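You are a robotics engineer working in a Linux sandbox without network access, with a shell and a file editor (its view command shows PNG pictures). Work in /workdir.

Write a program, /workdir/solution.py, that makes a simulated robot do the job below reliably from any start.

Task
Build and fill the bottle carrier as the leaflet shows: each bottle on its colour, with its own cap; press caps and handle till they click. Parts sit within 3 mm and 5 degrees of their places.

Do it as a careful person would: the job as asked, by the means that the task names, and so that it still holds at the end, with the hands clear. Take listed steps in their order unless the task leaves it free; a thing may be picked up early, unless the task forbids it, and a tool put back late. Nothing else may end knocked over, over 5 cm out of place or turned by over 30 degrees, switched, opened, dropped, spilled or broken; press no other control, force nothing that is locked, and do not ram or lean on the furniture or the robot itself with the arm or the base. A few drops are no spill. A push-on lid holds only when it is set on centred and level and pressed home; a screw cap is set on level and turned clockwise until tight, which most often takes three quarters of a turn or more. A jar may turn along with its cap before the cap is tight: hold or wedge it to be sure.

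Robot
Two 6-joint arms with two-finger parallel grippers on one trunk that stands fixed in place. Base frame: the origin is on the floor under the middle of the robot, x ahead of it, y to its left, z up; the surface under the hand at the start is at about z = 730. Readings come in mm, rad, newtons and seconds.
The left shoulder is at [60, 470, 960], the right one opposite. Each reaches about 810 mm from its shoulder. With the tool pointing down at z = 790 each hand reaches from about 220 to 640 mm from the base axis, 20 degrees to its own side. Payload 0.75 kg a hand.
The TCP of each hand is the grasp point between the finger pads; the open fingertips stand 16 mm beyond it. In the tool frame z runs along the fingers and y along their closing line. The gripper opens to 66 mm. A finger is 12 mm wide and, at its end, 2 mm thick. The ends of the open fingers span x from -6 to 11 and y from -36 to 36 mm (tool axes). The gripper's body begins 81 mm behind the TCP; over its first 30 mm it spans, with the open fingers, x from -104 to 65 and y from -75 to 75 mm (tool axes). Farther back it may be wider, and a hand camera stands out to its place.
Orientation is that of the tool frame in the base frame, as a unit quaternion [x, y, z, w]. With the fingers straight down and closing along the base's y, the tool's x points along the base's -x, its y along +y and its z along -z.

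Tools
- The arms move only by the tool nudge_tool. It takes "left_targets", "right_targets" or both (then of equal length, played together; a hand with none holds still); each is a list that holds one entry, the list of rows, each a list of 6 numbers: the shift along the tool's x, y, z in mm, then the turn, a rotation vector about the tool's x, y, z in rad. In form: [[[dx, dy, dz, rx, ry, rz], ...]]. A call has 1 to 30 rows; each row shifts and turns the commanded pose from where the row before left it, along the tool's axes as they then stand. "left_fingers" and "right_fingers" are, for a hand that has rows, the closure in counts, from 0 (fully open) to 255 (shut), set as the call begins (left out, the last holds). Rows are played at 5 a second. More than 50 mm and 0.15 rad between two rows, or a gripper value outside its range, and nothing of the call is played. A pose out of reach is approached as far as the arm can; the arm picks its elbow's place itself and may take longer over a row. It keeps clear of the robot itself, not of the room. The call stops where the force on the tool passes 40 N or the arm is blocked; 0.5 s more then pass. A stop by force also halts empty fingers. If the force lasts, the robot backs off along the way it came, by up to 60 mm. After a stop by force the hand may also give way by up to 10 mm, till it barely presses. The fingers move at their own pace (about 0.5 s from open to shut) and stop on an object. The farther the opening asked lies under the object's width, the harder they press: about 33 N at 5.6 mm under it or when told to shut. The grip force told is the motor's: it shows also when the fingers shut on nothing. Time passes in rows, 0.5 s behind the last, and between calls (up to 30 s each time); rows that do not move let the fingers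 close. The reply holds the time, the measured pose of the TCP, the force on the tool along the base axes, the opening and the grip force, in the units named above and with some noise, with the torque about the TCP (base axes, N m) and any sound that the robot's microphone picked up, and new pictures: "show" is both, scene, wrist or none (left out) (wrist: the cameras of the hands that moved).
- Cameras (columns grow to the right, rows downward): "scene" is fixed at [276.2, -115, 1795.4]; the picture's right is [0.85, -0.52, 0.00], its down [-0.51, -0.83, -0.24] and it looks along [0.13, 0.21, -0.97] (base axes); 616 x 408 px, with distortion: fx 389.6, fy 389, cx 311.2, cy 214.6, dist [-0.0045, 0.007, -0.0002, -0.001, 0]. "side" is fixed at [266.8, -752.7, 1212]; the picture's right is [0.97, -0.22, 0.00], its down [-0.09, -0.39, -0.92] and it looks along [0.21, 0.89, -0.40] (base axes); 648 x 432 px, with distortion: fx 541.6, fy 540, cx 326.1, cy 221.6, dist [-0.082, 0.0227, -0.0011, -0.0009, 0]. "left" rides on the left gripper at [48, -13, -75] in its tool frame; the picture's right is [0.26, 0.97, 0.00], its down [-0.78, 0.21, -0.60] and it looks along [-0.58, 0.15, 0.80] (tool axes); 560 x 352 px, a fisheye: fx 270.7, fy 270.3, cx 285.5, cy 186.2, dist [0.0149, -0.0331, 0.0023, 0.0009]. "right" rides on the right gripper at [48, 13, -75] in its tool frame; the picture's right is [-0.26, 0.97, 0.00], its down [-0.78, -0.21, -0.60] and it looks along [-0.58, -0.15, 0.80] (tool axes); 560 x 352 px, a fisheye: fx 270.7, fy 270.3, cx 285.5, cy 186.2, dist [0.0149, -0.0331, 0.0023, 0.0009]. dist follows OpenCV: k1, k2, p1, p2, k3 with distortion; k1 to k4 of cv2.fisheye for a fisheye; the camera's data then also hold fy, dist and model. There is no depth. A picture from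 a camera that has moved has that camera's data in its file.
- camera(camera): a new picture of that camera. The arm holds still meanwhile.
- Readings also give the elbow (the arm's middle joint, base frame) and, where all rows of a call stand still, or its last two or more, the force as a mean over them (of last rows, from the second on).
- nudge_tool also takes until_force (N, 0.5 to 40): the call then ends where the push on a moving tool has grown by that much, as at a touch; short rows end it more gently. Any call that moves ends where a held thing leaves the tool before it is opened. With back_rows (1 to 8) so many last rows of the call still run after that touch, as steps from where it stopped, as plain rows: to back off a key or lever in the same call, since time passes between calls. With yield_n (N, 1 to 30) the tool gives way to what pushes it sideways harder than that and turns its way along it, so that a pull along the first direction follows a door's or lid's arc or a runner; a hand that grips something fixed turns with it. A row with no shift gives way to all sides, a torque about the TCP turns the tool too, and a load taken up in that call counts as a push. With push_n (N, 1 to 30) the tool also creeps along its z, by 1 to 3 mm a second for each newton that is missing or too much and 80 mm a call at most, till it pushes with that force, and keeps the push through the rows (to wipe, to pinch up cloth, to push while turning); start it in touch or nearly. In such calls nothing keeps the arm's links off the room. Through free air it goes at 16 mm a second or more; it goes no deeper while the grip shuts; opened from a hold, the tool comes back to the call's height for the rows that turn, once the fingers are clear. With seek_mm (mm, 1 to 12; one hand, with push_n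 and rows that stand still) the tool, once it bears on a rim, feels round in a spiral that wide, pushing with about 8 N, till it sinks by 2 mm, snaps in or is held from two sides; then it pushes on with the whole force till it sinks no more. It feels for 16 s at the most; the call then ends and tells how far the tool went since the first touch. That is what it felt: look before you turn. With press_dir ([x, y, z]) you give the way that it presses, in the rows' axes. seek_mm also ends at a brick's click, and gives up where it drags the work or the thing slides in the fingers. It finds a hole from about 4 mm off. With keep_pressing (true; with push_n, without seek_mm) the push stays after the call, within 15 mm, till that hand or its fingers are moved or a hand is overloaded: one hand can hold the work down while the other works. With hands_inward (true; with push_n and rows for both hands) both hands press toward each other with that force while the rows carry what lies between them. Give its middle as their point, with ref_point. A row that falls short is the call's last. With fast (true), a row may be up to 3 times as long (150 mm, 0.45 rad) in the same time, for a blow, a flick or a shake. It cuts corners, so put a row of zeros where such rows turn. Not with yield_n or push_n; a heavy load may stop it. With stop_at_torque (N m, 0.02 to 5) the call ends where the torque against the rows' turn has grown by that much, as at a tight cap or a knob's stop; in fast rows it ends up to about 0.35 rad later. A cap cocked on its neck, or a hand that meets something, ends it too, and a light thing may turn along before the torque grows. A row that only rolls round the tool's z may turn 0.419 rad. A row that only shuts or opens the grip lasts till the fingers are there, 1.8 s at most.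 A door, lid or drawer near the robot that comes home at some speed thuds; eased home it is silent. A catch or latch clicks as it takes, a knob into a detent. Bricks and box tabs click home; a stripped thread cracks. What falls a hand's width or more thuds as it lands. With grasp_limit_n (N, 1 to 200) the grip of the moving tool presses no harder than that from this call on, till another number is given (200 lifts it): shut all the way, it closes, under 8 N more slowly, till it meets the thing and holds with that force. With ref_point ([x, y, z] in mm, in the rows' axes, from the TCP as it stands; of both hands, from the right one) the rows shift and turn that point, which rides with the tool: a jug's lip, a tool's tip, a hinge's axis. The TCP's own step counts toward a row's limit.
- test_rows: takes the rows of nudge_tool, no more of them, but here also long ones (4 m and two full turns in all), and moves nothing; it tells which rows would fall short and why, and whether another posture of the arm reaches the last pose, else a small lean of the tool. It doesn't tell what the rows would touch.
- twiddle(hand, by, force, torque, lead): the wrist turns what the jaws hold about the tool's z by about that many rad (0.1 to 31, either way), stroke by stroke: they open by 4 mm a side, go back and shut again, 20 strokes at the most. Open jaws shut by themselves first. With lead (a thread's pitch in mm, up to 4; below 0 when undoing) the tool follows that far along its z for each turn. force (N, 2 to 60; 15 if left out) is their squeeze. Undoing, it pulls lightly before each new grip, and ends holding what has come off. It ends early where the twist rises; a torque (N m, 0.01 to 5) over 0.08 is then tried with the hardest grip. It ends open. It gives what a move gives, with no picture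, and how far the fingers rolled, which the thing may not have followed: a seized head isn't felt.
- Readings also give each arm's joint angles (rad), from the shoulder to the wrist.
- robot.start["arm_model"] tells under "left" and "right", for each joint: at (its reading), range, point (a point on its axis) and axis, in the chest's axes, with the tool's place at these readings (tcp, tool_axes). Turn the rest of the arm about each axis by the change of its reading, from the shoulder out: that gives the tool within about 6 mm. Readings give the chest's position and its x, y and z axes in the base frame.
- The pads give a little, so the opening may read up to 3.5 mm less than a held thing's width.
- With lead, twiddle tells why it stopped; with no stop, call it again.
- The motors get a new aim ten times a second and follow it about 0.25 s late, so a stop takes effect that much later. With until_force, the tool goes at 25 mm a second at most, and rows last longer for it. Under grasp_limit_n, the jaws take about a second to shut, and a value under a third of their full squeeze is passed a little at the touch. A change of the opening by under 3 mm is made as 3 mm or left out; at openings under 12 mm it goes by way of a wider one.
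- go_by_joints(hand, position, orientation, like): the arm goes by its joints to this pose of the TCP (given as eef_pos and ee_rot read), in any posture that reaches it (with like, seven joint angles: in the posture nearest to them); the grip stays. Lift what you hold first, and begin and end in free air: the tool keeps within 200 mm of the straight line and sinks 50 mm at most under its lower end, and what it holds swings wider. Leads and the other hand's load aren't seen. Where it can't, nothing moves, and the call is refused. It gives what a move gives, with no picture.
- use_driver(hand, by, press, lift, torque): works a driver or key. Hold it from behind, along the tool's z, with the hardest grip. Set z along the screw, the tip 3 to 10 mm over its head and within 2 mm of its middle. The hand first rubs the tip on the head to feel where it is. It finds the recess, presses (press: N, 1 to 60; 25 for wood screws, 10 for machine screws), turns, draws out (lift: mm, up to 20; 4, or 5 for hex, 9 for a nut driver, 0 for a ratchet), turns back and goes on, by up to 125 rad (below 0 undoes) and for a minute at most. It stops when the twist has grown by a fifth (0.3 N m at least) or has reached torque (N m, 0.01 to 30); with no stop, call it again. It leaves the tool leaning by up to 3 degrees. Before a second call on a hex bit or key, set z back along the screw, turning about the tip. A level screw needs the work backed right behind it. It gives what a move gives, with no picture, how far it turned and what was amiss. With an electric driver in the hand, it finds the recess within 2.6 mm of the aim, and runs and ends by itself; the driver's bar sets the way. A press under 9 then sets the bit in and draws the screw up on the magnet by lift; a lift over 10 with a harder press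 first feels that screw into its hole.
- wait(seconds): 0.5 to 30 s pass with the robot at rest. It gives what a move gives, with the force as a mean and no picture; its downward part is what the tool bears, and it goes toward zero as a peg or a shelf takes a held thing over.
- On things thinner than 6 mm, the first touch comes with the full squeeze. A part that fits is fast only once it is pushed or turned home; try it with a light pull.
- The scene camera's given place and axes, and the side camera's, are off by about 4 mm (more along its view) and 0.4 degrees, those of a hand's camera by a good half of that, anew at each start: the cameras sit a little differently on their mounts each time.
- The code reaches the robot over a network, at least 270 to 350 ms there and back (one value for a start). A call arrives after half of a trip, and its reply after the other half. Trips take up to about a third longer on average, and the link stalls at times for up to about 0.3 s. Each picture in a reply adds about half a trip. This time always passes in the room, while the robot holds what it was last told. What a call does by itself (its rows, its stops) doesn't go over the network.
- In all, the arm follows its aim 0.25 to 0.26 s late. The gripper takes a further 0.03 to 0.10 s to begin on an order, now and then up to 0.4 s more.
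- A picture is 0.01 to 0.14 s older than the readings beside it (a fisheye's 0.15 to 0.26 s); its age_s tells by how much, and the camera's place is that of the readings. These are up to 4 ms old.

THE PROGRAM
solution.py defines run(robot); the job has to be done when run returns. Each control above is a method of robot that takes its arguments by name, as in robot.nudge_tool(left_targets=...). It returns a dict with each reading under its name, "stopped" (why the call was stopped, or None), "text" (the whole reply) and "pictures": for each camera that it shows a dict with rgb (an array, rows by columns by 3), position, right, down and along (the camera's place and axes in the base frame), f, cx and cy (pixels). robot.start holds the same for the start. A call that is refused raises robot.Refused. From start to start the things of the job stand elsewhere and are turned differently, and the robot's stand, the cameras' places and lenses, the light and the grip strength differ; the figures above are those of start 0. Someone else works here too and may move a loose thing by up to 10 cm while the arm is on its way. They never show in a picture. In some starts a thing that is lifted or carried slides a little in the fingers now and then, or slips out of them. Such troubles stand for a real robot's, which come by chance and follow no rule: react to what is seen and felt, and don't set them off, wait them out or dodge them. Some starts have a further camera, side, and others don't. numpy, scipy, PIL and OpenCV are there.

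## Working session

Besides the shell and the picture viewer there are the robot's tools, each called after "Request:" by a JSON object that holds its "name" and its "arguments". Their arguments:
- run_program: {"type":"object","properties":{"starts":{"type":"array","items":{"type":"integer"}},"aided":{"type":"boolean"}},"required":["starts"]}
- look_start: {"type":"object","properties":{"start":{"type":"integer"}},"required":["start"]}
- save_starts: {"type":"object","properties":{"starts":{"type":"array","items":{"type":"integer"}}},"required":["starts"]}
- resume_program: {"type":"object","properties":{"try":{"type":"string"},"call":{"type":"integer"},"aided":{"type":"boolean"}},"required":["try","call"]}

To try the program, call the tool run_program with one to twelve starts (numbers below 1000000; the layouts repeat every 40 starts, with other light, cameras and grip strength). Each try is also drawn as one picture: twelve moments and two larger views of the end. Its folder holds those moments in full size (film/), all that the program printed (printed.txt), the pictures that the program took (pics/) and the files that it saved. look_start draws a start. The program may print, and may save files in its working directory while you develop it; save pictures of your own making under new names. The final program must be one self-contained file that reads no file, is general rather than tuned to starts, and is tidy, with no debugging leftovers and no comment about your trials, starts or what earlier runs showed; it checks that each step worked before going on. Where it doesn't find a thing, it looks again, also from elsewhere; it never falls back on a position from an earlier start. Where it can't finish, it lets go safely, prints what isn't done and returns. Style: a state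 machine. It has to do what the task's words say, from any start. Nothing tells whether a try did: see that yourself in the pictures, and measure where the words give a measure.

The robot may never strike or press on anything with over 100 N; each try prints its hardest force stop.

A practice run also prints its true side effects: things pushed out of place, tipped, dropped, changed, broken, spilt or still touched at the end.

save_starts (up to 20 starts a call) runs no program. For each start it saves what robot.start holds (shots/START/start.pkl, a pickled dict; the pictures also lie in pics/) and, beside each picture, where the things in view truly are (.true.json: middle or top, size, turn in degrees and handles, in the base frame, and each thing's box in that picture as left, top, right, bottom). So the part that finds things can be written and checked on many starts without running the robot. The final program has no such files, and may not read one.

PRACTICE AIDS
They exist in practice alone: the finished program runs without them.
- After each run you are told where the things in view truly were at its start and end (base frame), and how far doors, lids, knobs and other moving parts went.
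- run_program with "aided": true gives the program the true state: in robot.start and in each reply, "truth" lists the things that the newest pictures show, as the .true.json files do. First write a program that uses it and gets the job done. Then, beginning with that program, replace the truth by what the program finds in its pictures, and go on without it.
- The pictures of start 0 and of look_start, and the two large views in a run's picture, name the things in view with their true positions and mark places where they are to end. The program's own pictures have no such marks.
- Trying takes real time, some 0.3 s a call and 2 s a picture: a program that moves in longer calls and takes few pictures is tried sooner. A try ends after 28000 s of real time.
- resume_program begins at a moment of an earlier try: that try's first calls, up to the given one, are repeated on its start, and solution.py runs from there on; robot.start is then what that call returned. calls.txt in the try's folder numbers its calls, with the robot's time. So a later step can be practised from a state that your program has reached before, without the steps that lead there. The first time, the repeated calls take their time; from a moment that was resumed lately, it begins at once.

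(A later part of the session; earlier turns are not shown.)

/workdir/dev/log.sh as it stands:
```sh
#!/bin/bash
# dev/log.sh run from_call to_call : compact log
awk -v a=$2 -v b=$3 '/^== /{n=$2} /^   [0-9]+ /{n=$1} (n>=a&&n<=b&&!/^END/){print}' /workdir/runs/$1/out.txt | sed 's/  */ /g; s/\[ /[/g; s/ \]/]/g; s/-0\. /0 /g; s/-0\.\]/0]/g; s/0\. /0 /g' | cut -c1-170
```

Request:
{"name": "run_program", "arguments": {"starts": [62,2,12,16,20,24,3,5,10,14], "aided": true}}

```text
start 62: the program ran to its end; ended at 1722 s after 916 calls; force stops 0; side effects: none; picture: runs/040_start62/film.png
truly, at the start (base frame, mm): plywood carrier base middle [520.0, -7.0, 755.0], turned 140.0 degrees; long divider middle [580.0, -285.0, 766.0], turned -90.0 degrees; short divider middle [525.0, -240.0, 766.0], turned -90.0 degrees; short divider middle [470.0, -240.0, 766.0], turned -90.0 degrees; picnic name plate middle [495.0, -363.0, 765.0], turned -90.0 degrees; red juice bottle middle [588.0, 277.0, 789.0], turned -94.0 degrees; orange juice bottle middle [671.0, 347.0, 789.0], turned -94.0 degrees; yellow juice bottle middle [582.0, 202.0, 789.0], turned -94.0 degrees; green juice bottle middle [659.0, 196.0, 789.0], turned -94.0 degrees; blue juice bottle middle [594.0, 353.0, 789.0], turned -94.0 degrees; purple juice bottle middle [665.0, 272.0, 789.0], turned -94.0 degrees; red juice cap middle [520.0, 194.0, 744.0], turned -94.0 degrees; orange juice cap middle [475.0, 234.0, 744.0], turned -94.0 degrees; yellow juice cap middle [530.0, 334.0, 744.0], turned -94.0 degrees; green juice cap middle [485.0, 373.0, 744.0], turned -94.0 degrees; blue juice cap middle [525.0, 264.0, 744.0], turned -94.0 degrees
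truly, at the end (base frame, mm): plywood carrier base middle [316.0, 25.0, 755.0], turned 92.0 degrees; long divider middle [312.0, 26.0, 767.0], turned -88.0 degrees; short divider middle [313.0, -6.0, 767.0], turned -178.0 degrees; short divider middle [311.0, 57.0, 767.0], turned -178.0 degrees; picnic name plate middle [387.0, 27.0, 771.0], turned 92.0 degrees; red juice bottle middle [282.0, -39.0, 790.0], turned -136.0 degrees; orange juice bottle middle [279.0, 23.0, 790.0], turned -136.0 degrees; yellow juice bottle middle [277.0, 88.0, 790.0], turned -121.0 degrees; green juice bottle middle [345.0, -37.0, 790.0], turned -106.0 degrees; blue juice bottle middle [345.0, 26.0, 790.0], turned -120.0 degrees; purple juice bottle middle [344.0, 90.0, 790.0], turned 149.0 degrees; red juice cap middle [282.0, -39.0, 842.0], turned -108.0 degrees; orange juice cap middle [279.0, 23.0, 842.0], turned -119.0 degrees; yellow juice cap middle [277.0, 88.0, 842.0], turned -137.0 degrees; green juice cap middle [345.0, -37.0, 842.0], turned -103.0 degrees; blue juice cap middle [345.0, 26.0, 842.0], turned -137.0 degrees

start 2: the program ran to its end; ended at 1618 s after 845 calls; force stops 0; side effects: none; picture: runs/040_start2/film.png
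truly, at the start (base frame, mm): plywood carrier base middle [530.0, 72.0, 755.0], turned -173.0 degrees; long divider middle [521.0, -169.0, 766.0], turned -91.0 degrees; short divider middle [467.0, -123.0, 766.0], turned -91.0 degrees; short divider middle [412.0, -122.0, 766.0], turned -91.0 degrees; picnic name plate middle [435.0, -246.0, 765.0], turned -91.0 degrees; red juice bottle middle [525.0, 375.0, 789.0], turned -90.0 degrees; orange juice bottle middle [602.0, 451.0, 789.0], turned -90.0 degrees; yellow juice bottle middle [525.0, 299.0, 789.0], turned -90.0 degrees; green juice bottle middle [602.0, 299.0, 789.0], turned -90.0 degrees; blue juice bottle middle [525.0, 451.0, 789.0], turned -90.0 degrees; purple juice bottle middle [602.0, 375.0, 789.0], turned -90.0 degrees; red juice cap middle [463.0, 287.0, 744.0], turned -90.0 degrees; orange juice cap middle [239.0, 312.0, 738.0], turned 112.0 degrees; yellow juice cap middle [463.0, 427.0, 744.0], turned -90.0 degrees; green juice cap middle [415.0, 463.0, 744.0], turned -90.0 degrees; blue juice cap middle [463.0, 357.0, 744.0], turned -90.0 degrees
truly, at the end (base frame, mm): plywood carrier base middle [297.0, 34.0, 755.0], turned 87.0 degrees; long divider middle [293.0, 34.0, 767.0], turned -93.0 degrees; short divider middle [291.0, 2.0, 767.0], turned 177.0 degrees; short divider middle [296.0, 67.0, 767.0], turned 177.0 degrees; picnic name plate middle [368.0, 31.0, 771.0], turned 87.0 degrees; red juice bottle middle [257.0, -27.0, 790.0], turned -123.0 degrees; orange juice bottle middle [261.0, 36.0, 790.0], turned -154.0 degrees; yellow juice bottle middle [263.0, 99.0, 790.0], turned -123.0 degrees; green juice bottle middle [324.0, -33.0, 790.0], turned -158.0 degrees; blue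 juice bottle middle [326.0, 31.0, 790.0], turned -138.0 degrees; purple juice bottle middle [331.0, 97.0, 790.0], turned -146.0 degrees; red juice cap middle [257.0, -27.0, 842.0], turned -95.0 degrees; orange juice cap middle [261.0, 36.0, 842.0], turned 47.0 degrees; yellow juice cap middle [263.0, 99.0, 842.0], turned -153.0 degrees; green juice cap middle [324.0, -33.0, 842.0], turned 131.0 degrees; blue juice cap middle [326.0, 31.0, 842.0], turned -139.0 degrees

start 12: the program ran to its end; ended at 1262 s after 687 calls; force stops 0; side effects: none; picture: runs/040_start12/film.png
truly, at the start (base frame, mm): plywood carrier base middle [496.0, -13.0, 755.0], turned 2.0 degrees; long divider middle [583.0, -297.0, 766.0], turned -95.0 degrees; short divider middle [532.0, -247.0, 766.0], turned -95.0 degrees; short divider middle [478.0, -243.0, 766.0], turned -95.0 degrees; picnic name plate middle [492.0, -367.0, 765.0], turned -95.0 degrees; red juice bottle middle [575.0, 275.0, 789.0], turned -90.0 degrees; orange juice bottle middle [652.0, 351.0, 789.0], turned -90.0 degrees; yellow juice bottle middle [575.0, 199.0, 789.0], turned -90.0 degrees; green juice bottle middle [652.0, 199.0, 789.0], turned -90.0 degrees; blue juice bottle middle [575.0, 351.0, 789.0], turned -90.0 degrees; purple juice bottle middle [652.0, 275.0, 789.0], turned -90.0 degrees; red juice cap middle [513.0, 187.0, 744.0], turned -90.0 degrees; orange juice cap middle [384.0, 135.0, 738.0], turned -31.0 degrees; yellow juice cap middle [513.0, 327.0, 744.0], turned -90.0 degrees; green juice cap middle [429.0, 424.0, 738.0], turned -97.0 degrees; blue juice cap middle [456.0, 356.0, 744.0], turned -121.0 degrees
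truly, at the end (base frame, mm): plywood carrier base middle [322.0, -5.0, 755.0], turned 87.0 degrees; long divider middle [317.0, -5.0, 767.0], turned -94.0 degrees; short divider middle [315.0, -38.0, 767.0], turned 176.0 degrees; short divider middle [320.0, 27.0, 767.0], turned 176.0 degrees; picnic name plate middle [392.0, -10.0, 771.0], turned 86.0 degrees; red juice bottle middle [282.0, -66.0, 790.0], turned -153.0 degrees; orange juice bottle middle [284.0, -2.0, 790.0], turned -138.0 degrees; yellow juice bottle middle [289.0, 60.0, 790.0], turned -93.0 degrees; green juice bottle middle [346.0, -71.0, 790.0], turned -153.0 degrees; blue juice bottle middle [351.0, -7.0, 790.0], turned -123.0 degrees; purple juice bottle middle [355.0, 57.0, 790.0], turned -138.0 degrees; red juice cap middle [282.0, -66.0, 842.0], turned -93.0 degrees; orange juice cap middle [284.0, -2.0, 842.0], turned -18.0 degrees; yellow juice cap middle [289.0, 60.0, 842.0], turned -138.0 degrees; green juice cap middle [346.0, -71.0, 842.0], turned 126.0 degrees; blue juice cap middle [351.0, -7.0, 842.0], turned -138.0 degrees

start 16: the program ran to its end; ended at 1914 s after 866 calls; force stops 0; side effects: none; picture: runs/040_start16/film.png
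truly, at the start (base frame, mm): plywood carrier base middle [461.0, 15.0, 755.0], turned 26.0 degrees; long divider middle [588.0, -301.0, 766.0], turned -96.0 degrees; short divider middle [538.0, -250.0, 766.0], turned -96.0 degrees; short divider middle [483.0, -244.0, 766.0], turned -96.0 degrees; picnic name plate middle [495.0, -369.0, 765.0], turned -96.0 degrees; red juice bottle middle [580.0, 292.0, 789.0], turned -87.0 degrees; orange juice bottle middle [653.0, 372.0, 789.0], turned -87.0 degrees; yellow juice bottle middle [584.0, 216.0, 789.0], turned -87.0 degrees; green juice bottle middle [661.0, 221.0, 789.0], turned -87.0 degrees; blue juice bottle middle [576.0, 368.0, 789.0], turned -87.0 degrees; purple juice bottle middle [657.0, 296.0, 789.0], turned -87.0 degrees; red juice cap middle [523.0, 201.0, 744.0], turned -87.0 degrees; orange juice cap middle [455.0, 294.0, 744.0], turned -120.0 degrees; yellow juice cap middle [515.0, 341.0, 744.0], turned -87.0 degrees; green juice cap middle [465.0, 374.0, 744.0], turned -87.0 degrees; blue juice cap middle [519.0, 271.0, 744.0], turned -87.0 degrees
truly, at the end (base frame, mm): plywood carrier base middle [318.0, 26.0, 755.0], turned 86.0 degrees; long divider middle [314.0, 26.0, 767.0], turned -94.0 degrees; short divider middle [311.0, -6.0, 767.0], turned 176.0 degrees; short divider middle [317.0, 58.0, 767.0], turned 176.0 degrees; picnic name plate middle [388.0, 21.0, 771.0], turned 86.0 degrees; red juice bottle middle [277.0, -35.0, 790.0], turned -121.0 degrees; orange juice bottle middle [280.0, 30.0, 790.0], turned -137.0 degrees; yellow juice bottle middle [286.0, 91.0, 790.0], turned -106.0 degrees; green juice bottle middle [344.0, -41.0, 790.0], turned -121.0 degrees; blue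 juice bottle middle [347.0, 23.0, 790.0], turned -121.0 degrees; purple juice bottle middle [352.0, 87.0, 790.0], turned 148.0 degrees; red juice cap middle [304.0, 0.0, 814.0], turned 15.0 degrees; orange juice cap middle [280.0, 30.0, 842.0], turned 178.0 degrees; yellow juice cap middle [286.0, 91.0, 842.0], turned -138.0 degrees; green juice cap middle [344.0, -41.0, 842.0], turned -93.0 degrees; blue juice cap middle [347.0, 23.0, 842.0], turned -115.0 degrees

start 20: the program ran to its end; ended at 1119 s after 565 calls; force stops 0; side effects: none; picture: runs/040_start20/film.png
truly, at the start (base frame, mm): plywood carrier base middle [538.0, 132.0, 755.0], turned 176.0 degrees; long divider middle [569.0, -185.0, 766.0], turned -90.0 degrees; short divider middle [514.0, -141.0, 766.0], turned -90.0 degrees; short divider middle [459.0, -141.0, 766.0], turned -90.0 degrees; picnic name plate middle [484.0, -264.0, 765.0], turned -90.0 degrees; red juice bottle middle [584.0, 394.0, 789.0], turned -87.0 degrees; orange juice bottle middle [657.0, 474.0, 789.0], turned -87.0 degrees; yellow juice bottle middle [587.0, 318.0, 789.0], turned -87.0 degrees; green juice bottle middle [664.0, 322.0, 789.0], turned -87.0 degrees; blue juice bottle middle [580.0, 470.0, 789.0], turned -87.0 degrees; purple juice bottle middle [661.0, 398.0, 789.0], turned -87.0 degrees; red juice cap middle [526.0, 303.0, 744.0], turned -87.0 degrees; orange juice cap middle [331.0, 291.0, 738.0], turned 53.0 degrees; yellow juice cap middle [519.0, 443.0, 744.0], turned -87.0 degrees; green juice cap middle [470.0, 477.0, 744.0], turned -87.0 degrees; blue juice cap middle [523.0, 373.0, 744.0], turned -87.0 degrees
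truly, at the end (base frame, mm): plywood carrier base middle [305.0, 31.0, 755.0], turned 91.0 degrees; long divider middle [301.0, 31.0, 767.0], turned -89.0 degrees; short divider middle [302.0, 0.0, 767.0], turned -179.0 degrees; short divider middle [301.0, 63.0, 767.0], turned -179.0 degrees; picnic name plate middle [376.0, 33.0, 771.0], turned -89.0 degrees; red juice bottle middle [270.0, -34.0, 790.0], turned -131.0 degrees; orange juice bottle middle [269.0, 30.0, 790.0], turned -146.0 degrees; yellow juice bottle middle [268.0, 95.0, 790.0], turned -132.0 degrees; green juice bottle middle [336.0, -31.0, 790.0], turned -147.0 degrees; blue juice bottle middle [334.0, 32.0, 790.0], turned -132.0 degrees; purple juice bottle middle [335.0, 96.0, 790.0], turned 138.0 degrees; red juice cap middle [270.0, -34.0, 842.0], turned -116.0 degrees; orange juice cap middle [269.0, 30.0, 842.0], turned 25.0 degrees; yellow juice cap middle [519.0, 443.0, 744.0], turned -87.0 degrees; green juice cap middle [470.0, 477.0, 744.0], turned -87.0 degrees; blue juice cap middle [523.0, 373.0, 744.0], turned -87.0 degrees

start 24: the program ran to its end; ended at 2099 s after 443 calls; force stops 0; side effects: none; picture: runs/040_start24/film.png
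truly, at the start (base frame, mm): plywood carrier base middle [463.0, 98.0, 755.0], turned 162.0 degrees; long divider middle [585.0, -189.0, 766.0], turned -93.0 degrees; short divider middle [532.0, -141.0, 766.0], turned -93.0 degrees; short divider middle [477.0, -139.0, 766.0], turned -93.0 degrees; picnic name plate middle [496.0, -263.0, 765.0], turned -93.0 degrees; red juice bottle middle [575.0, 375.0, 789.0], turned -90.0 degrees; orange juice bottle middle [652.0, 451.0, 789.0], turned -90.0 degrees; yellow juice bottle middle [575.0, 299.0, 789.0], turned -90.0 degrees; green juice bottle middle [652.0, 299.0, 789.0], turned -90.0 degrees; blue juice bottle middle [575.0, 451.0, 789.0], turned -90.0 degrees; purple juice bottle middle [652.0, 375.0, 789.0], turned -90.0 degrees; red juice cap middle [513.0, 287.0, 744.0], turned -90.0 degrees; orange juice cap middle [321.0, 320.0, 738.0], turned -124.0 degrees; yellow juice cap middle [513.0, 427.0, 744.0], turned -90.0 degrees; green juice cap middle [424.0, 523.0, 738.0], turned 117.0 degrees; blue juice cap middle [513.0, 357.0, 744.0], turned -90.0 degrees
truly, at the end (base frame, mm): plywood carrier base middle [314.0, 38.0, 755.0], turned 94.0 degrees; long divider middle [310.0, 37.0, 767.0], turned -86.0 degrees; short divider middle [312.0, 5.0, 767.0], turned -176.0 degrees; short divider middle [307.0, 70.0, 767.0], turned -176.0 degrees; picnic name plate middle [496.0, -263.0, 765.0], turned -93.0 degrees; red juice bottle middle [575.0, 375.0, 789.0], turned -90.0 degrees; orange juice bottle middle [652.0, 451.0, 789.0], turned -90.0 degrees; yellow juice bottle middle [575.0, 299.0, 789.0], turned -90.0 degrees; green juice bottle middle [652.0, 299.0, 789.0], turned -90.0 degrees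; blue juice bottle middle [575.0, 451.0, 789.0], turned -90.0 degrees; purple juice bottle middle [652.0, 375.0, 789.0], turned -90.0 degrees; red juice cap middle [513.0, 287.0, 744.0], turned -90.0 degrees; orange juice cap middle [321.0, 320.0, 738.0], turned -124.0 degrees; yellow juice cap middle [513.0, 427.0, 744.0], turned -90.0 degrees; green juice cap middle [424.0, 523.0, 738.0], turned 117.0 degrees; blue juice cap middle [513.0, 357.0, 744.0], turned -90.0 degrees

start 3: the program ran to its end; ended at 1687 s after 861 calls; force stops 0; side effects: none; picture: runs/040_start3/film.png
truly, at the start (base frame, mm): plywood carrier base middle [558.0, 110.0, 755.0], turned -96.0 degrees; long divider middle [574.0, -182.0, 766.0], turned -87.0 degrees; short divider middle [516.0, -140.0, 766.0], turned -87.0 degrees; short divider middle [461.0, -143.0, 766.0], turned -87.0 degrees; picnic name plate middle [493.0, -264.0, 765.0], turned -87.0 degrees; red juice bottle middle [593.0, 379.0, 789.0], turned -88.0 degrees; orange juice bottle middle [667.0, 458.0, 789.0], turned -88.0 degrees; yellow juice bottle middle [596.0, 303.0, 789.0], turned -88.0 degrees; green juice bottle middle [673.0, 306.0, 789.0], turned -88.0 degrees; blue juice bottle middle [590.0, 455.0, 789.0], turned -88.0 degrees; purple juice bottle middle [670.0, 382.0, 789.0], turned -88.0 degrees; red juice cap middle [535.0, 289.0, 744.0], turned -88.0 degrees; orange juice cap middle [485.0, 323.0, 744.0], turned -88.0 degrees; yellow juice cap middle [529.0, 429.0, 744.0], turned -88.0 degrees; green juice cap middle [480.0, 463.0, 744.0], turned -88.0 degrees; blue juice cap middle [532.0, 359.0, 744.0], turned -88.0 degrees
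truly, at the end (base frame, mm): plywood carrier base middle [317.0, 29.0, 755.0], turned -88.0 degrees; long divider middle [322.0, 29.0, 767.0], turned -88.0 degrees; short divider middle [320.0, 61.0, 767.0], turned -178.0 degrees; short divider middle [323.0, -3.0, 767.0], turned -178.0 degrees; picnic name plate middle [248.0, 26.0, 771.0], turned -88.0 degrees; red juice bottle middle [353.0, 93.0, 790.0], turned -115.0 degrees; orange juice bottle middle [356.0, 31.0, 790.0], turned -130.0 degrees; yellow juice bottle middle [358.0, -34.0, 790.0], turned -131.0 degrees; green juice bottle middle [287.0, 92.0, 790.0], turned -132.0 degrees; blue juice bottle middle [289.0, 29.0, 790.0], turned -132.0 degrees; purple juice bottle middle [291.0, -36.0, 790.0], turned -161.0 degrees; red juice cap middle [353.0, 93.0, 842.0], turned 96.0 degrees; orange juice cap middle [356.0, 31.0, 842.0], turned -132.0 degrees; yellow juice cap middle [358.0, -34.0, 842.0], turned -95.0 degrees; green juice cap middle [287.0, 92.0, 842.0], turned 137.0 degrees; blue juice cap middle [289.0, 29.0, 842.0], turned -132.0 degrees

start 5: the program ran to its end; ended at 1503 s after 801 calls; force stops 0; side effects: none; picture: runs/040_start5/film.png
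truly, at the start (base frame, mm): plywood carrier base middle [518.0, 18.0, 755.0], turned -12.0 degrees; long divider middle [528.0, -281.0, 766.0], turned -87.0 degrees; short divider middle [470.0, -240.0, 766.0], turned -87.0 degrees; short divider middle [415.0, -243.0, 766.0], turned -87.0 degrees; picnic name plate middle [448.0, -365.0, 765.0], turned -87.0 degrees; red juice bottle middle [525.0, 275.0, 789.0], turned -90.0 degrees; orange juice bottle middle [602.0, 351.0, 789.0], turned -90.0 degrees; yellow juice bottle middle [525.0, 199.0, 789.0], turned -90.0 degrees; green juice bottle middle [602.0, 199.0, 789.0], turned -90.0 degrees; blue juice bottle middle [499.0, 361.0, 789.0], turned 137.0 degrees; purple juice bottle middle [602.0, 275.0, 789.0], turned -90.0 degrees; red juice cap middle [463.0, 187.0, 744.0], turned -90.0 degrees; orange juice cap middle [300.0, 181.0, 738.0], turned 177.0 degrees; yellow juice cap middle [430.0, 309.0, 744.0], turned 75.0 degrees; green juice cap middle [384.0, 416.0, 738.0], turned -104.0 degrees; blue juice cap middle [463.0, 257.0, 744.0], turned -90.0 degrees
truly, at the end (base frame, mm): plywood carrier base middle [309.0, 6.0, 755.0], turned -88.0 degrees; long divider middle [313.0, 7.0, 767.0], turned -88.0 degrees; short divider middle [312.0, 38.0, 767.0], turned -178.0 degrees; short divider middle [315.0, -26.0, 767.0], turned -178.0 degrees; picnic name plate middle [239.0, 4.0, 771.0], turned -88.0 degrees; red juice bottle middle [345.0, 71.0, 790.0], turned -118.0 degrees; orange juice bottle middle [346.0, 9.0, 790.0], turned -133.0 degrees; yellow juice bottle middle [349.0, -57.0, 790.0], turned -88.0 degrees; green juice bottle middle [279.0, 69.0, 790.0], turned -89.0 degrees; blue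 juice bottle middle [280.0, 5.0, 790.0], turned 109.0 degrees; purple juice bottle middle [282.0, -59.0, 790.0], turned -149.0 degrees; red juice cap middle [345.0, 71.0, 842.0], turned -72.0 degrees; orange juice cap middle [346.0, 9.0, 842.0], turned 144.0 degrees; yellow juice cap middle [349.0, -57.0, 842.0], turned -27.0 degrees; green juice cap middle [279.0, 69.0, 842.0], turned -117.0 degrees; blue juice cap middle [280.0, 5.0, 842.0], turned -118.0 degrees

start 10: the program ran to its end; ended at 1375 s after 769 calls; force stops 0; side effects: none; picture: runs/040_start10/film.png
truly, at the start (base frame, mm): plywood carrier base middle [512.0, 53.0, 755.0], turned -92.0 degrees; long divider middle [528.0, -232.0, 766.0], turned -91.0 degrees; short divider middle [474.0, -186.0, 766.0], turned -91.0 degrees; short divider middle [419.0, -185.0, 766.0], turned -91.0 degrees; picnic name plate middle [441.0, -308.0, 765.0], turned -91.0 degrees; red juice bottle middle [537.0, 345.0, 789.0], turned -90.0 degrees; orange juice bottle middle [614.0, 421.0, 789.0], turned -90.0 degrees; yellow juice bottle middle [537.0, 269.0, 789.0], turned -90.0 degrees; green juice bottle middle [614.0, 269.0, 789.0], turned -90.0 degrees; blue juice bottle middle [537.0, 421.0, 789.0], turned -90.0 degrees; purple juice bottle middle [614.0, 345.0, 789.0], turned -90.0 degrees; red juice cap middle [475.0, 257.0, 744.0], turned -90.0 degrees; orange juice cap middle [427.0, 293.0, 744.0], turned -90.0 degrees; yellow juice cap middle [475.0, 397.0, 744.0], turned -90.0 degrees; green juice cap middle [418.0, 382.0, 744.0], turned -119.0 degrees; blue juice cap middle [475.0, 327.0, 744.0], turned -90.0 degrees
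truly, at the end (base frame, mm): plywood carrier base middle [309.0, 29.0, 755.0], turned -86.0 degrees; long divider middle [313.0, 29.0, 767.0], turned -86.0 degrees; short divider middle [311.0, 62.0, 767.0], turned -176.0 degrees; short divider middle [315.0, -3.0, 767.0], turned -176.0 degrees; picnic name plate middle [239.0, 24.0, 771.0], turned -86.0 degrees; red juice bottle middle [341.0, 96.0, 790.0], turned -116.0 degrees; orange juice bottle middle [344.0, 31.0, 790.0], turned -146.0 degrees; yellow juice bottle middle [351.0, -33.0, 790.0], turned -116.0 degrees; green juice bottle middle [274.0, 91.0, 790.0], turned -116.0 degrees; blue juice bottle middle [281.0, 26.0, 790.0], turned -131.0 degrees; purple juice bottle middle [284.0, -36.0, 790.0], turned -131.0 degrees; red juice cap middle [341.0, 96.0, 842.0], turned -86.0 degrees; orange juice cap middle [344.0, 31.0, 842.0], turned -131.0 degrees; yellow juice cap middle [351.0, -33.0, 842.0], turned -177.0 degrees; green juice cap middle [274.0, 91.0, 842.0], turned -160.0 degrees; blue juice cap middle [281.0, 26.0, 842.0], turned -133.0 degrees

start 14: the program ran to its end; ended at 1435 s after 793 calls; force stops 0; side effects: none; picture: runs/040_start14/film.png
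truly, at the start (base frame, mm): plywood carrier base middle [511.0, 8.0, 755.0], turned -15.0 degrees; long divider middle [576.0, -277.0, 766.0], turned -85.0 degrees; short divider middle [517.0, -237.0, 766.0], turned -85.0 degrees; short divider middle [462.0, -242.0, 766.0], turned -85.0 degrees; picnic name plate middle [498.0, -362.0, 765.0], turned -85.0 degrees; red juice bottle middle [575.0, 275.0, 789.0], turned -90.0 degrees; orange juice bottle middle [652.0, 351.0, 789.0], turned -90.0 degrees; yellow juice bottle middle [575.0, 199.0, 789.0], turned -90.0 degrees; green juice bottle middle [652.0, 199.0, 789.0], turned -90.0 degrees; blue juice bottle middle [575.0, 351.0, 789.0], turned -90.0 degrees; purple juice bottle middle [652.0, 275.0, 789.0], turned -90.0 degrees; red juice cap middle [513.0, 187.0, 744.0], turned -90.0 degrees; orange juice cap middle [372.0, 190.0, 738.0], turned -163.0 degrees; yellow juice cap middle [428.0, 414.0, 738.0], turned 179.0 degrees; green juice cap middle [453.0, 353.0, 744.0], turned 116.0 degrees; blue juice cap middle [513.0, 257.0, 744.0], turned -90.0 degrees
truly, at the end (base frame, mm): plywood carrier base middle [318.0, 18.0, 755.0], turned -83.0 degrees; long divider middle [322.0, 19.0, 767.0], turned -83.0 degrees; short divider middle [319.0, 50.0, 767.0], turned -173.0 degrees; short divider middle [327.0, -14.0, 767.0], turned -173.0 degrees; picnic name plate middle [249.0, 10.0, 771.0], turned -83.0 degrees; red juice bottle middle [347.0, 87.0, 790.0], turned -98.0 degrees; orange juice bottle middle [355.0, 22.0, 790.0], turned -143.0 degrees; yellow juice bottle middle [363.0, -40.0, 790.0], turned -84.0 degrees; green juice bottle middle [282.0, 77.0, 790.0], turned -128.0 degrees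; blue juice bottle middle [290.0, 14.0, 790.0], turned -114.0 degrees; purple juice bottle middle [297.0, -49.0, 790.0], turned -158.0 degrees; red juice cap middle [347.0, 87.0, 842.0], turned -68.0 degrees; orange juice cap middle [355.0, 22.0, 842.0], turned 175.0 degrees; yellow juice cap middle [363.0, -40.0, 842.0], turned -160.0 degrees; green juice cap middle [282.0, 77.0, 842.0], turned 48.0 degrees; blue juice cap middle [290.0, 14.0, 842.0], turned -127.0 degrees
```

```bash
cd /workdir; cat src/*.py > solution.py; cat > dev/flt.sh <<'E'
#!/bin/bash
# faults, setbacks and repeated states of a run in one line
grep -v "^ \|^END" /workdir/runs/$1/out.txt | awk '/^== /{n=$2; k=substr($4,1,3) substr($5,1,1); if($3=="grasp"&&seen[k]++||$3=="locate"||$3=="put_down"||$3=="hand_over"||$3=="abandon"||($3=="carry"&&prev=="insert")||($3=="check"&&prev=="locate")) printf "%s:%s ",n,$3; prev=$3; next} /^CHECK/{next} {printf "<%s> ",substr($0,1,70)} END{print ""}' | sed 's/FAULT //g; s/emulated poor review/EPR/g'
E
chmod +x dev/flt.sh; for r in runs/040_*; do r=${r#runs/}; echo -n "$r: "; dev/flt.sh $r | cut -c1-900; done
```

```text
040_start10: <long divider review> <release: EPR> 90:locate 96:check <short divider rim> 132:grasp <name plate review> <release: EPR> 190:locate 198:check <yellow cap rim> 534:carry <green cap rim> 590:carry 668:grasp <handle rim> <Not done: orange bottle> 
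040_start12: 133:grasp <short divider review> <release: EPR> 164:locate 171:check <name plate review> <release: EPR> 198:locate 204:check <The carrier is built and filled.> 
040_start14: 130:grasp <short divider drop> 160:grasp <name plate rim> 216:carry 448:grasp <yellow cap rim> 538:carry 699:grasp <handle rim> <The carrier is built and filled.> 
040_start16: <long divider drop> 98:grasp <short divider rim> 167:grasp <short divider rim> 197:carry <name plate review> <release: EPR> 247:locate 254:check 312:grasp 332:grasp <red cap rim> 516:grasp 604:carry <grasp: the blue cap is not as it was seen> 685:locate 689:grasp <blue cap rim> 719:carry <choose: there is no room to take the red cap> 789:locate 865:abandon <Not done: red cap, handle> 
040_start2: <short divider review> <release: EPR> 144:locate 150:check 150:grasp <short divider review> <release: EPR> 181:locate 188:check <name plate rim> 211:carry <red cap rim> 446:carry 477:grasp <grasp: the left arm fell short> 515:locate 522:grasp <orange cap rim> 551:carry <yellow cap rim> 624:carry <handle review> <release: EPR> 817:locate 825:check <The carrier is built and filled.> 
040_start20: 130:grasp <short divider rim> 161:carry <name plate drop> <choose: there is no room to take the name plate> 206:locate 213:grasp <red cap review> <release: EPR> 440:locate 447:check <grasp: the yellow cap is not as it was seen> 504:locate 510:grasp <grasp: the fingers missed the yellow cap> 526:locate 529:grasp <grasp: the yellow cap is not as it was seen> 533:locate 536:grasp <grasp: the yellow cap is not as it was seen> 540:locate 543:grasp <grasp: the yellow cap is not as it was seen> 547:locate 550:grasp <grasp: the yellow cap is not as it was seen> 554:locate 557:grasp <grasp: the yellow cap is not as it was seen> 561:locate 564:abandon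 <Not done: yellow cap, green cap, blue cap, purple cap, handle> 
040_start24: <long divider drop> 87:grasp 152:grasp <short divider drop> <release: the short divider is not where it was left> 189:locate <choose: there is no room to take the short divider> 256:locate 372:grasp <grasp: something is in the way of the left hand> <recover: the left arm did not get where it was sent> 388:locate <locate: the left arm fell short> 401:locate <locate: the left arm fell short> 403:locate <locate: the left arm did not get where it was sent> 405:locate <locate: the left arm fell short> 407:locate <locate: the left arm fell short> 409:locate <locate: the left arm fell short> 411:locate <locate: the left arm fell short> 413:locate <locate: the left arm fell short> 415:locate <locate: the left arm fell short> 417:locate <locate: the left arm fell short> 419:locate <locate: the left arm fell short> 421:locate <locate: the left arm fell short> 423:locate <locate: the left arm fell 
040_start3: <long divider review> <release: EPR> 100:locate 106:check <short divider review> <release: EPR> 135:locate 142:check 142:grasp <name plate rim> 203:carry <red cap rim> <press: the red cap is not where it was left> 448:locate 466:grasp <grasp: the red cap is not as it was seen> 471:locate 476:grasp 486:hand_over 657:grasp <blue cap review> <release: EPR> 703:locate 709:check <handle rim> <The carrier is built and filled.> 
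040_start5: <long divider rim> 147:grasp <short divider drop> 173:grasp <name plate drop> 233:grasp 384:grasp 592:grasp <The carrier is built and filled.> 
040_start62: <short divider rim> 153:carry 173:grasp <name plate review> <release: EPR> 232:locate 239:check 265:grasp 351:grasp <blue bottle review> <release: EPR> 460:locate 465:grasp <green cap rim> <press: something is in the way of the left hand> 652:locate 669:grasp <grasp: the green cap is not as it was seen> 673:locate 679:grasp 688:hand_over 739:grasp <handle rim> <The carrier is built and filled.> 
```

```bash
cd /workdir; ls; wc -l src/*.py; ls runs | tail -25; cat dev/flt.sh dev/st.sh dev/brief.sh
```

```text
dev
pics
runs
shots
solution.py
src
src_028
src_029
src_031
src_035
src_036
src_037
start0
view
   118 src/a_geometry.py
   302 src/b_shapes.py
   351 src/c_belief.py
   413 src/d_arm.py
   296 src/e_parts.py
   146 src/f_search.py
   218 src/g_scene.py
   197 src/h_plan.py
   422 src/i_job.py
  2463 total
037_start63
038_start59
038_start62
039_start1
039_start102
039_start12
039_start15
039_start16
039_start19
039_start2
039_start23
039_start25
039_start28
039_start31
039_start62
040_start10
040_start12
040_start14
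040_start16
040_start2
040_start20
040_start24
040_start3
040_start5
040_start62
#!/bin/bash
# faults, setbacks and repeated states of a run in one line
grep -v "^ \|^END" /workdir/runs/$1/out.txt | awk '/^== /{n=$2; k=substr($4,1,3) substr($5,1,1); if($3=="grasp"&&seen[k]++||$3=="locate"||$3=="put_down"||$3=="hand_over"||$3=="abandon"||($3=="carry"&&prev=="insert")||($3=="check"&&prev=="locate")) printf "%s:%s ",n,$3; prev=$3; next} /^CHECK/{next} {printf "<%s> ",substr($0,1,70)} END{print ""}' | sed 's/FAULT //g; s/emulated poor review/EPR/g'
#!/bin/bash
# dev/st.sh run [from]: states in one line, with setbacks
grep -v "^   [^T]\|^   TXT\|^END\|^CHECK\|^      " /workdir/runs/$1/out.txt | awk -v a=${2:-0} '/^== /{n=$2} n>=a' | awk '/^== /{ if($3~/grasp|locate|hand_over|put_down|abandon|finish|inspect/) printf "%s:%s %s; ",$2,$3,($4~/^t=/?"":substr($4,1,3)); next} {printf "<%s> ",substr($0,1,130)} END{print ""}' | sed 's/  */ /g'
#!/bin/bash
# dev/brief.sh run from to : moves and texts only, plus observations of the current part
/workdir/dev/log.sh $1 $2 $3 | awk '/^== /{k=($5 ~ /^t=/) ? $4 : $4" "$5; print $1,$2,$3,$4,$5; next} /^ obs /{ if (index($0,"obs " k)==0) next; if (prev==$2 $3 $4) next; prev=$2 $3 $4} {print}' | sed 's/ t[0-9]* to//; s/\. / /g; s/\.\]/]/g' | cut -c1-${4:-130}
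```

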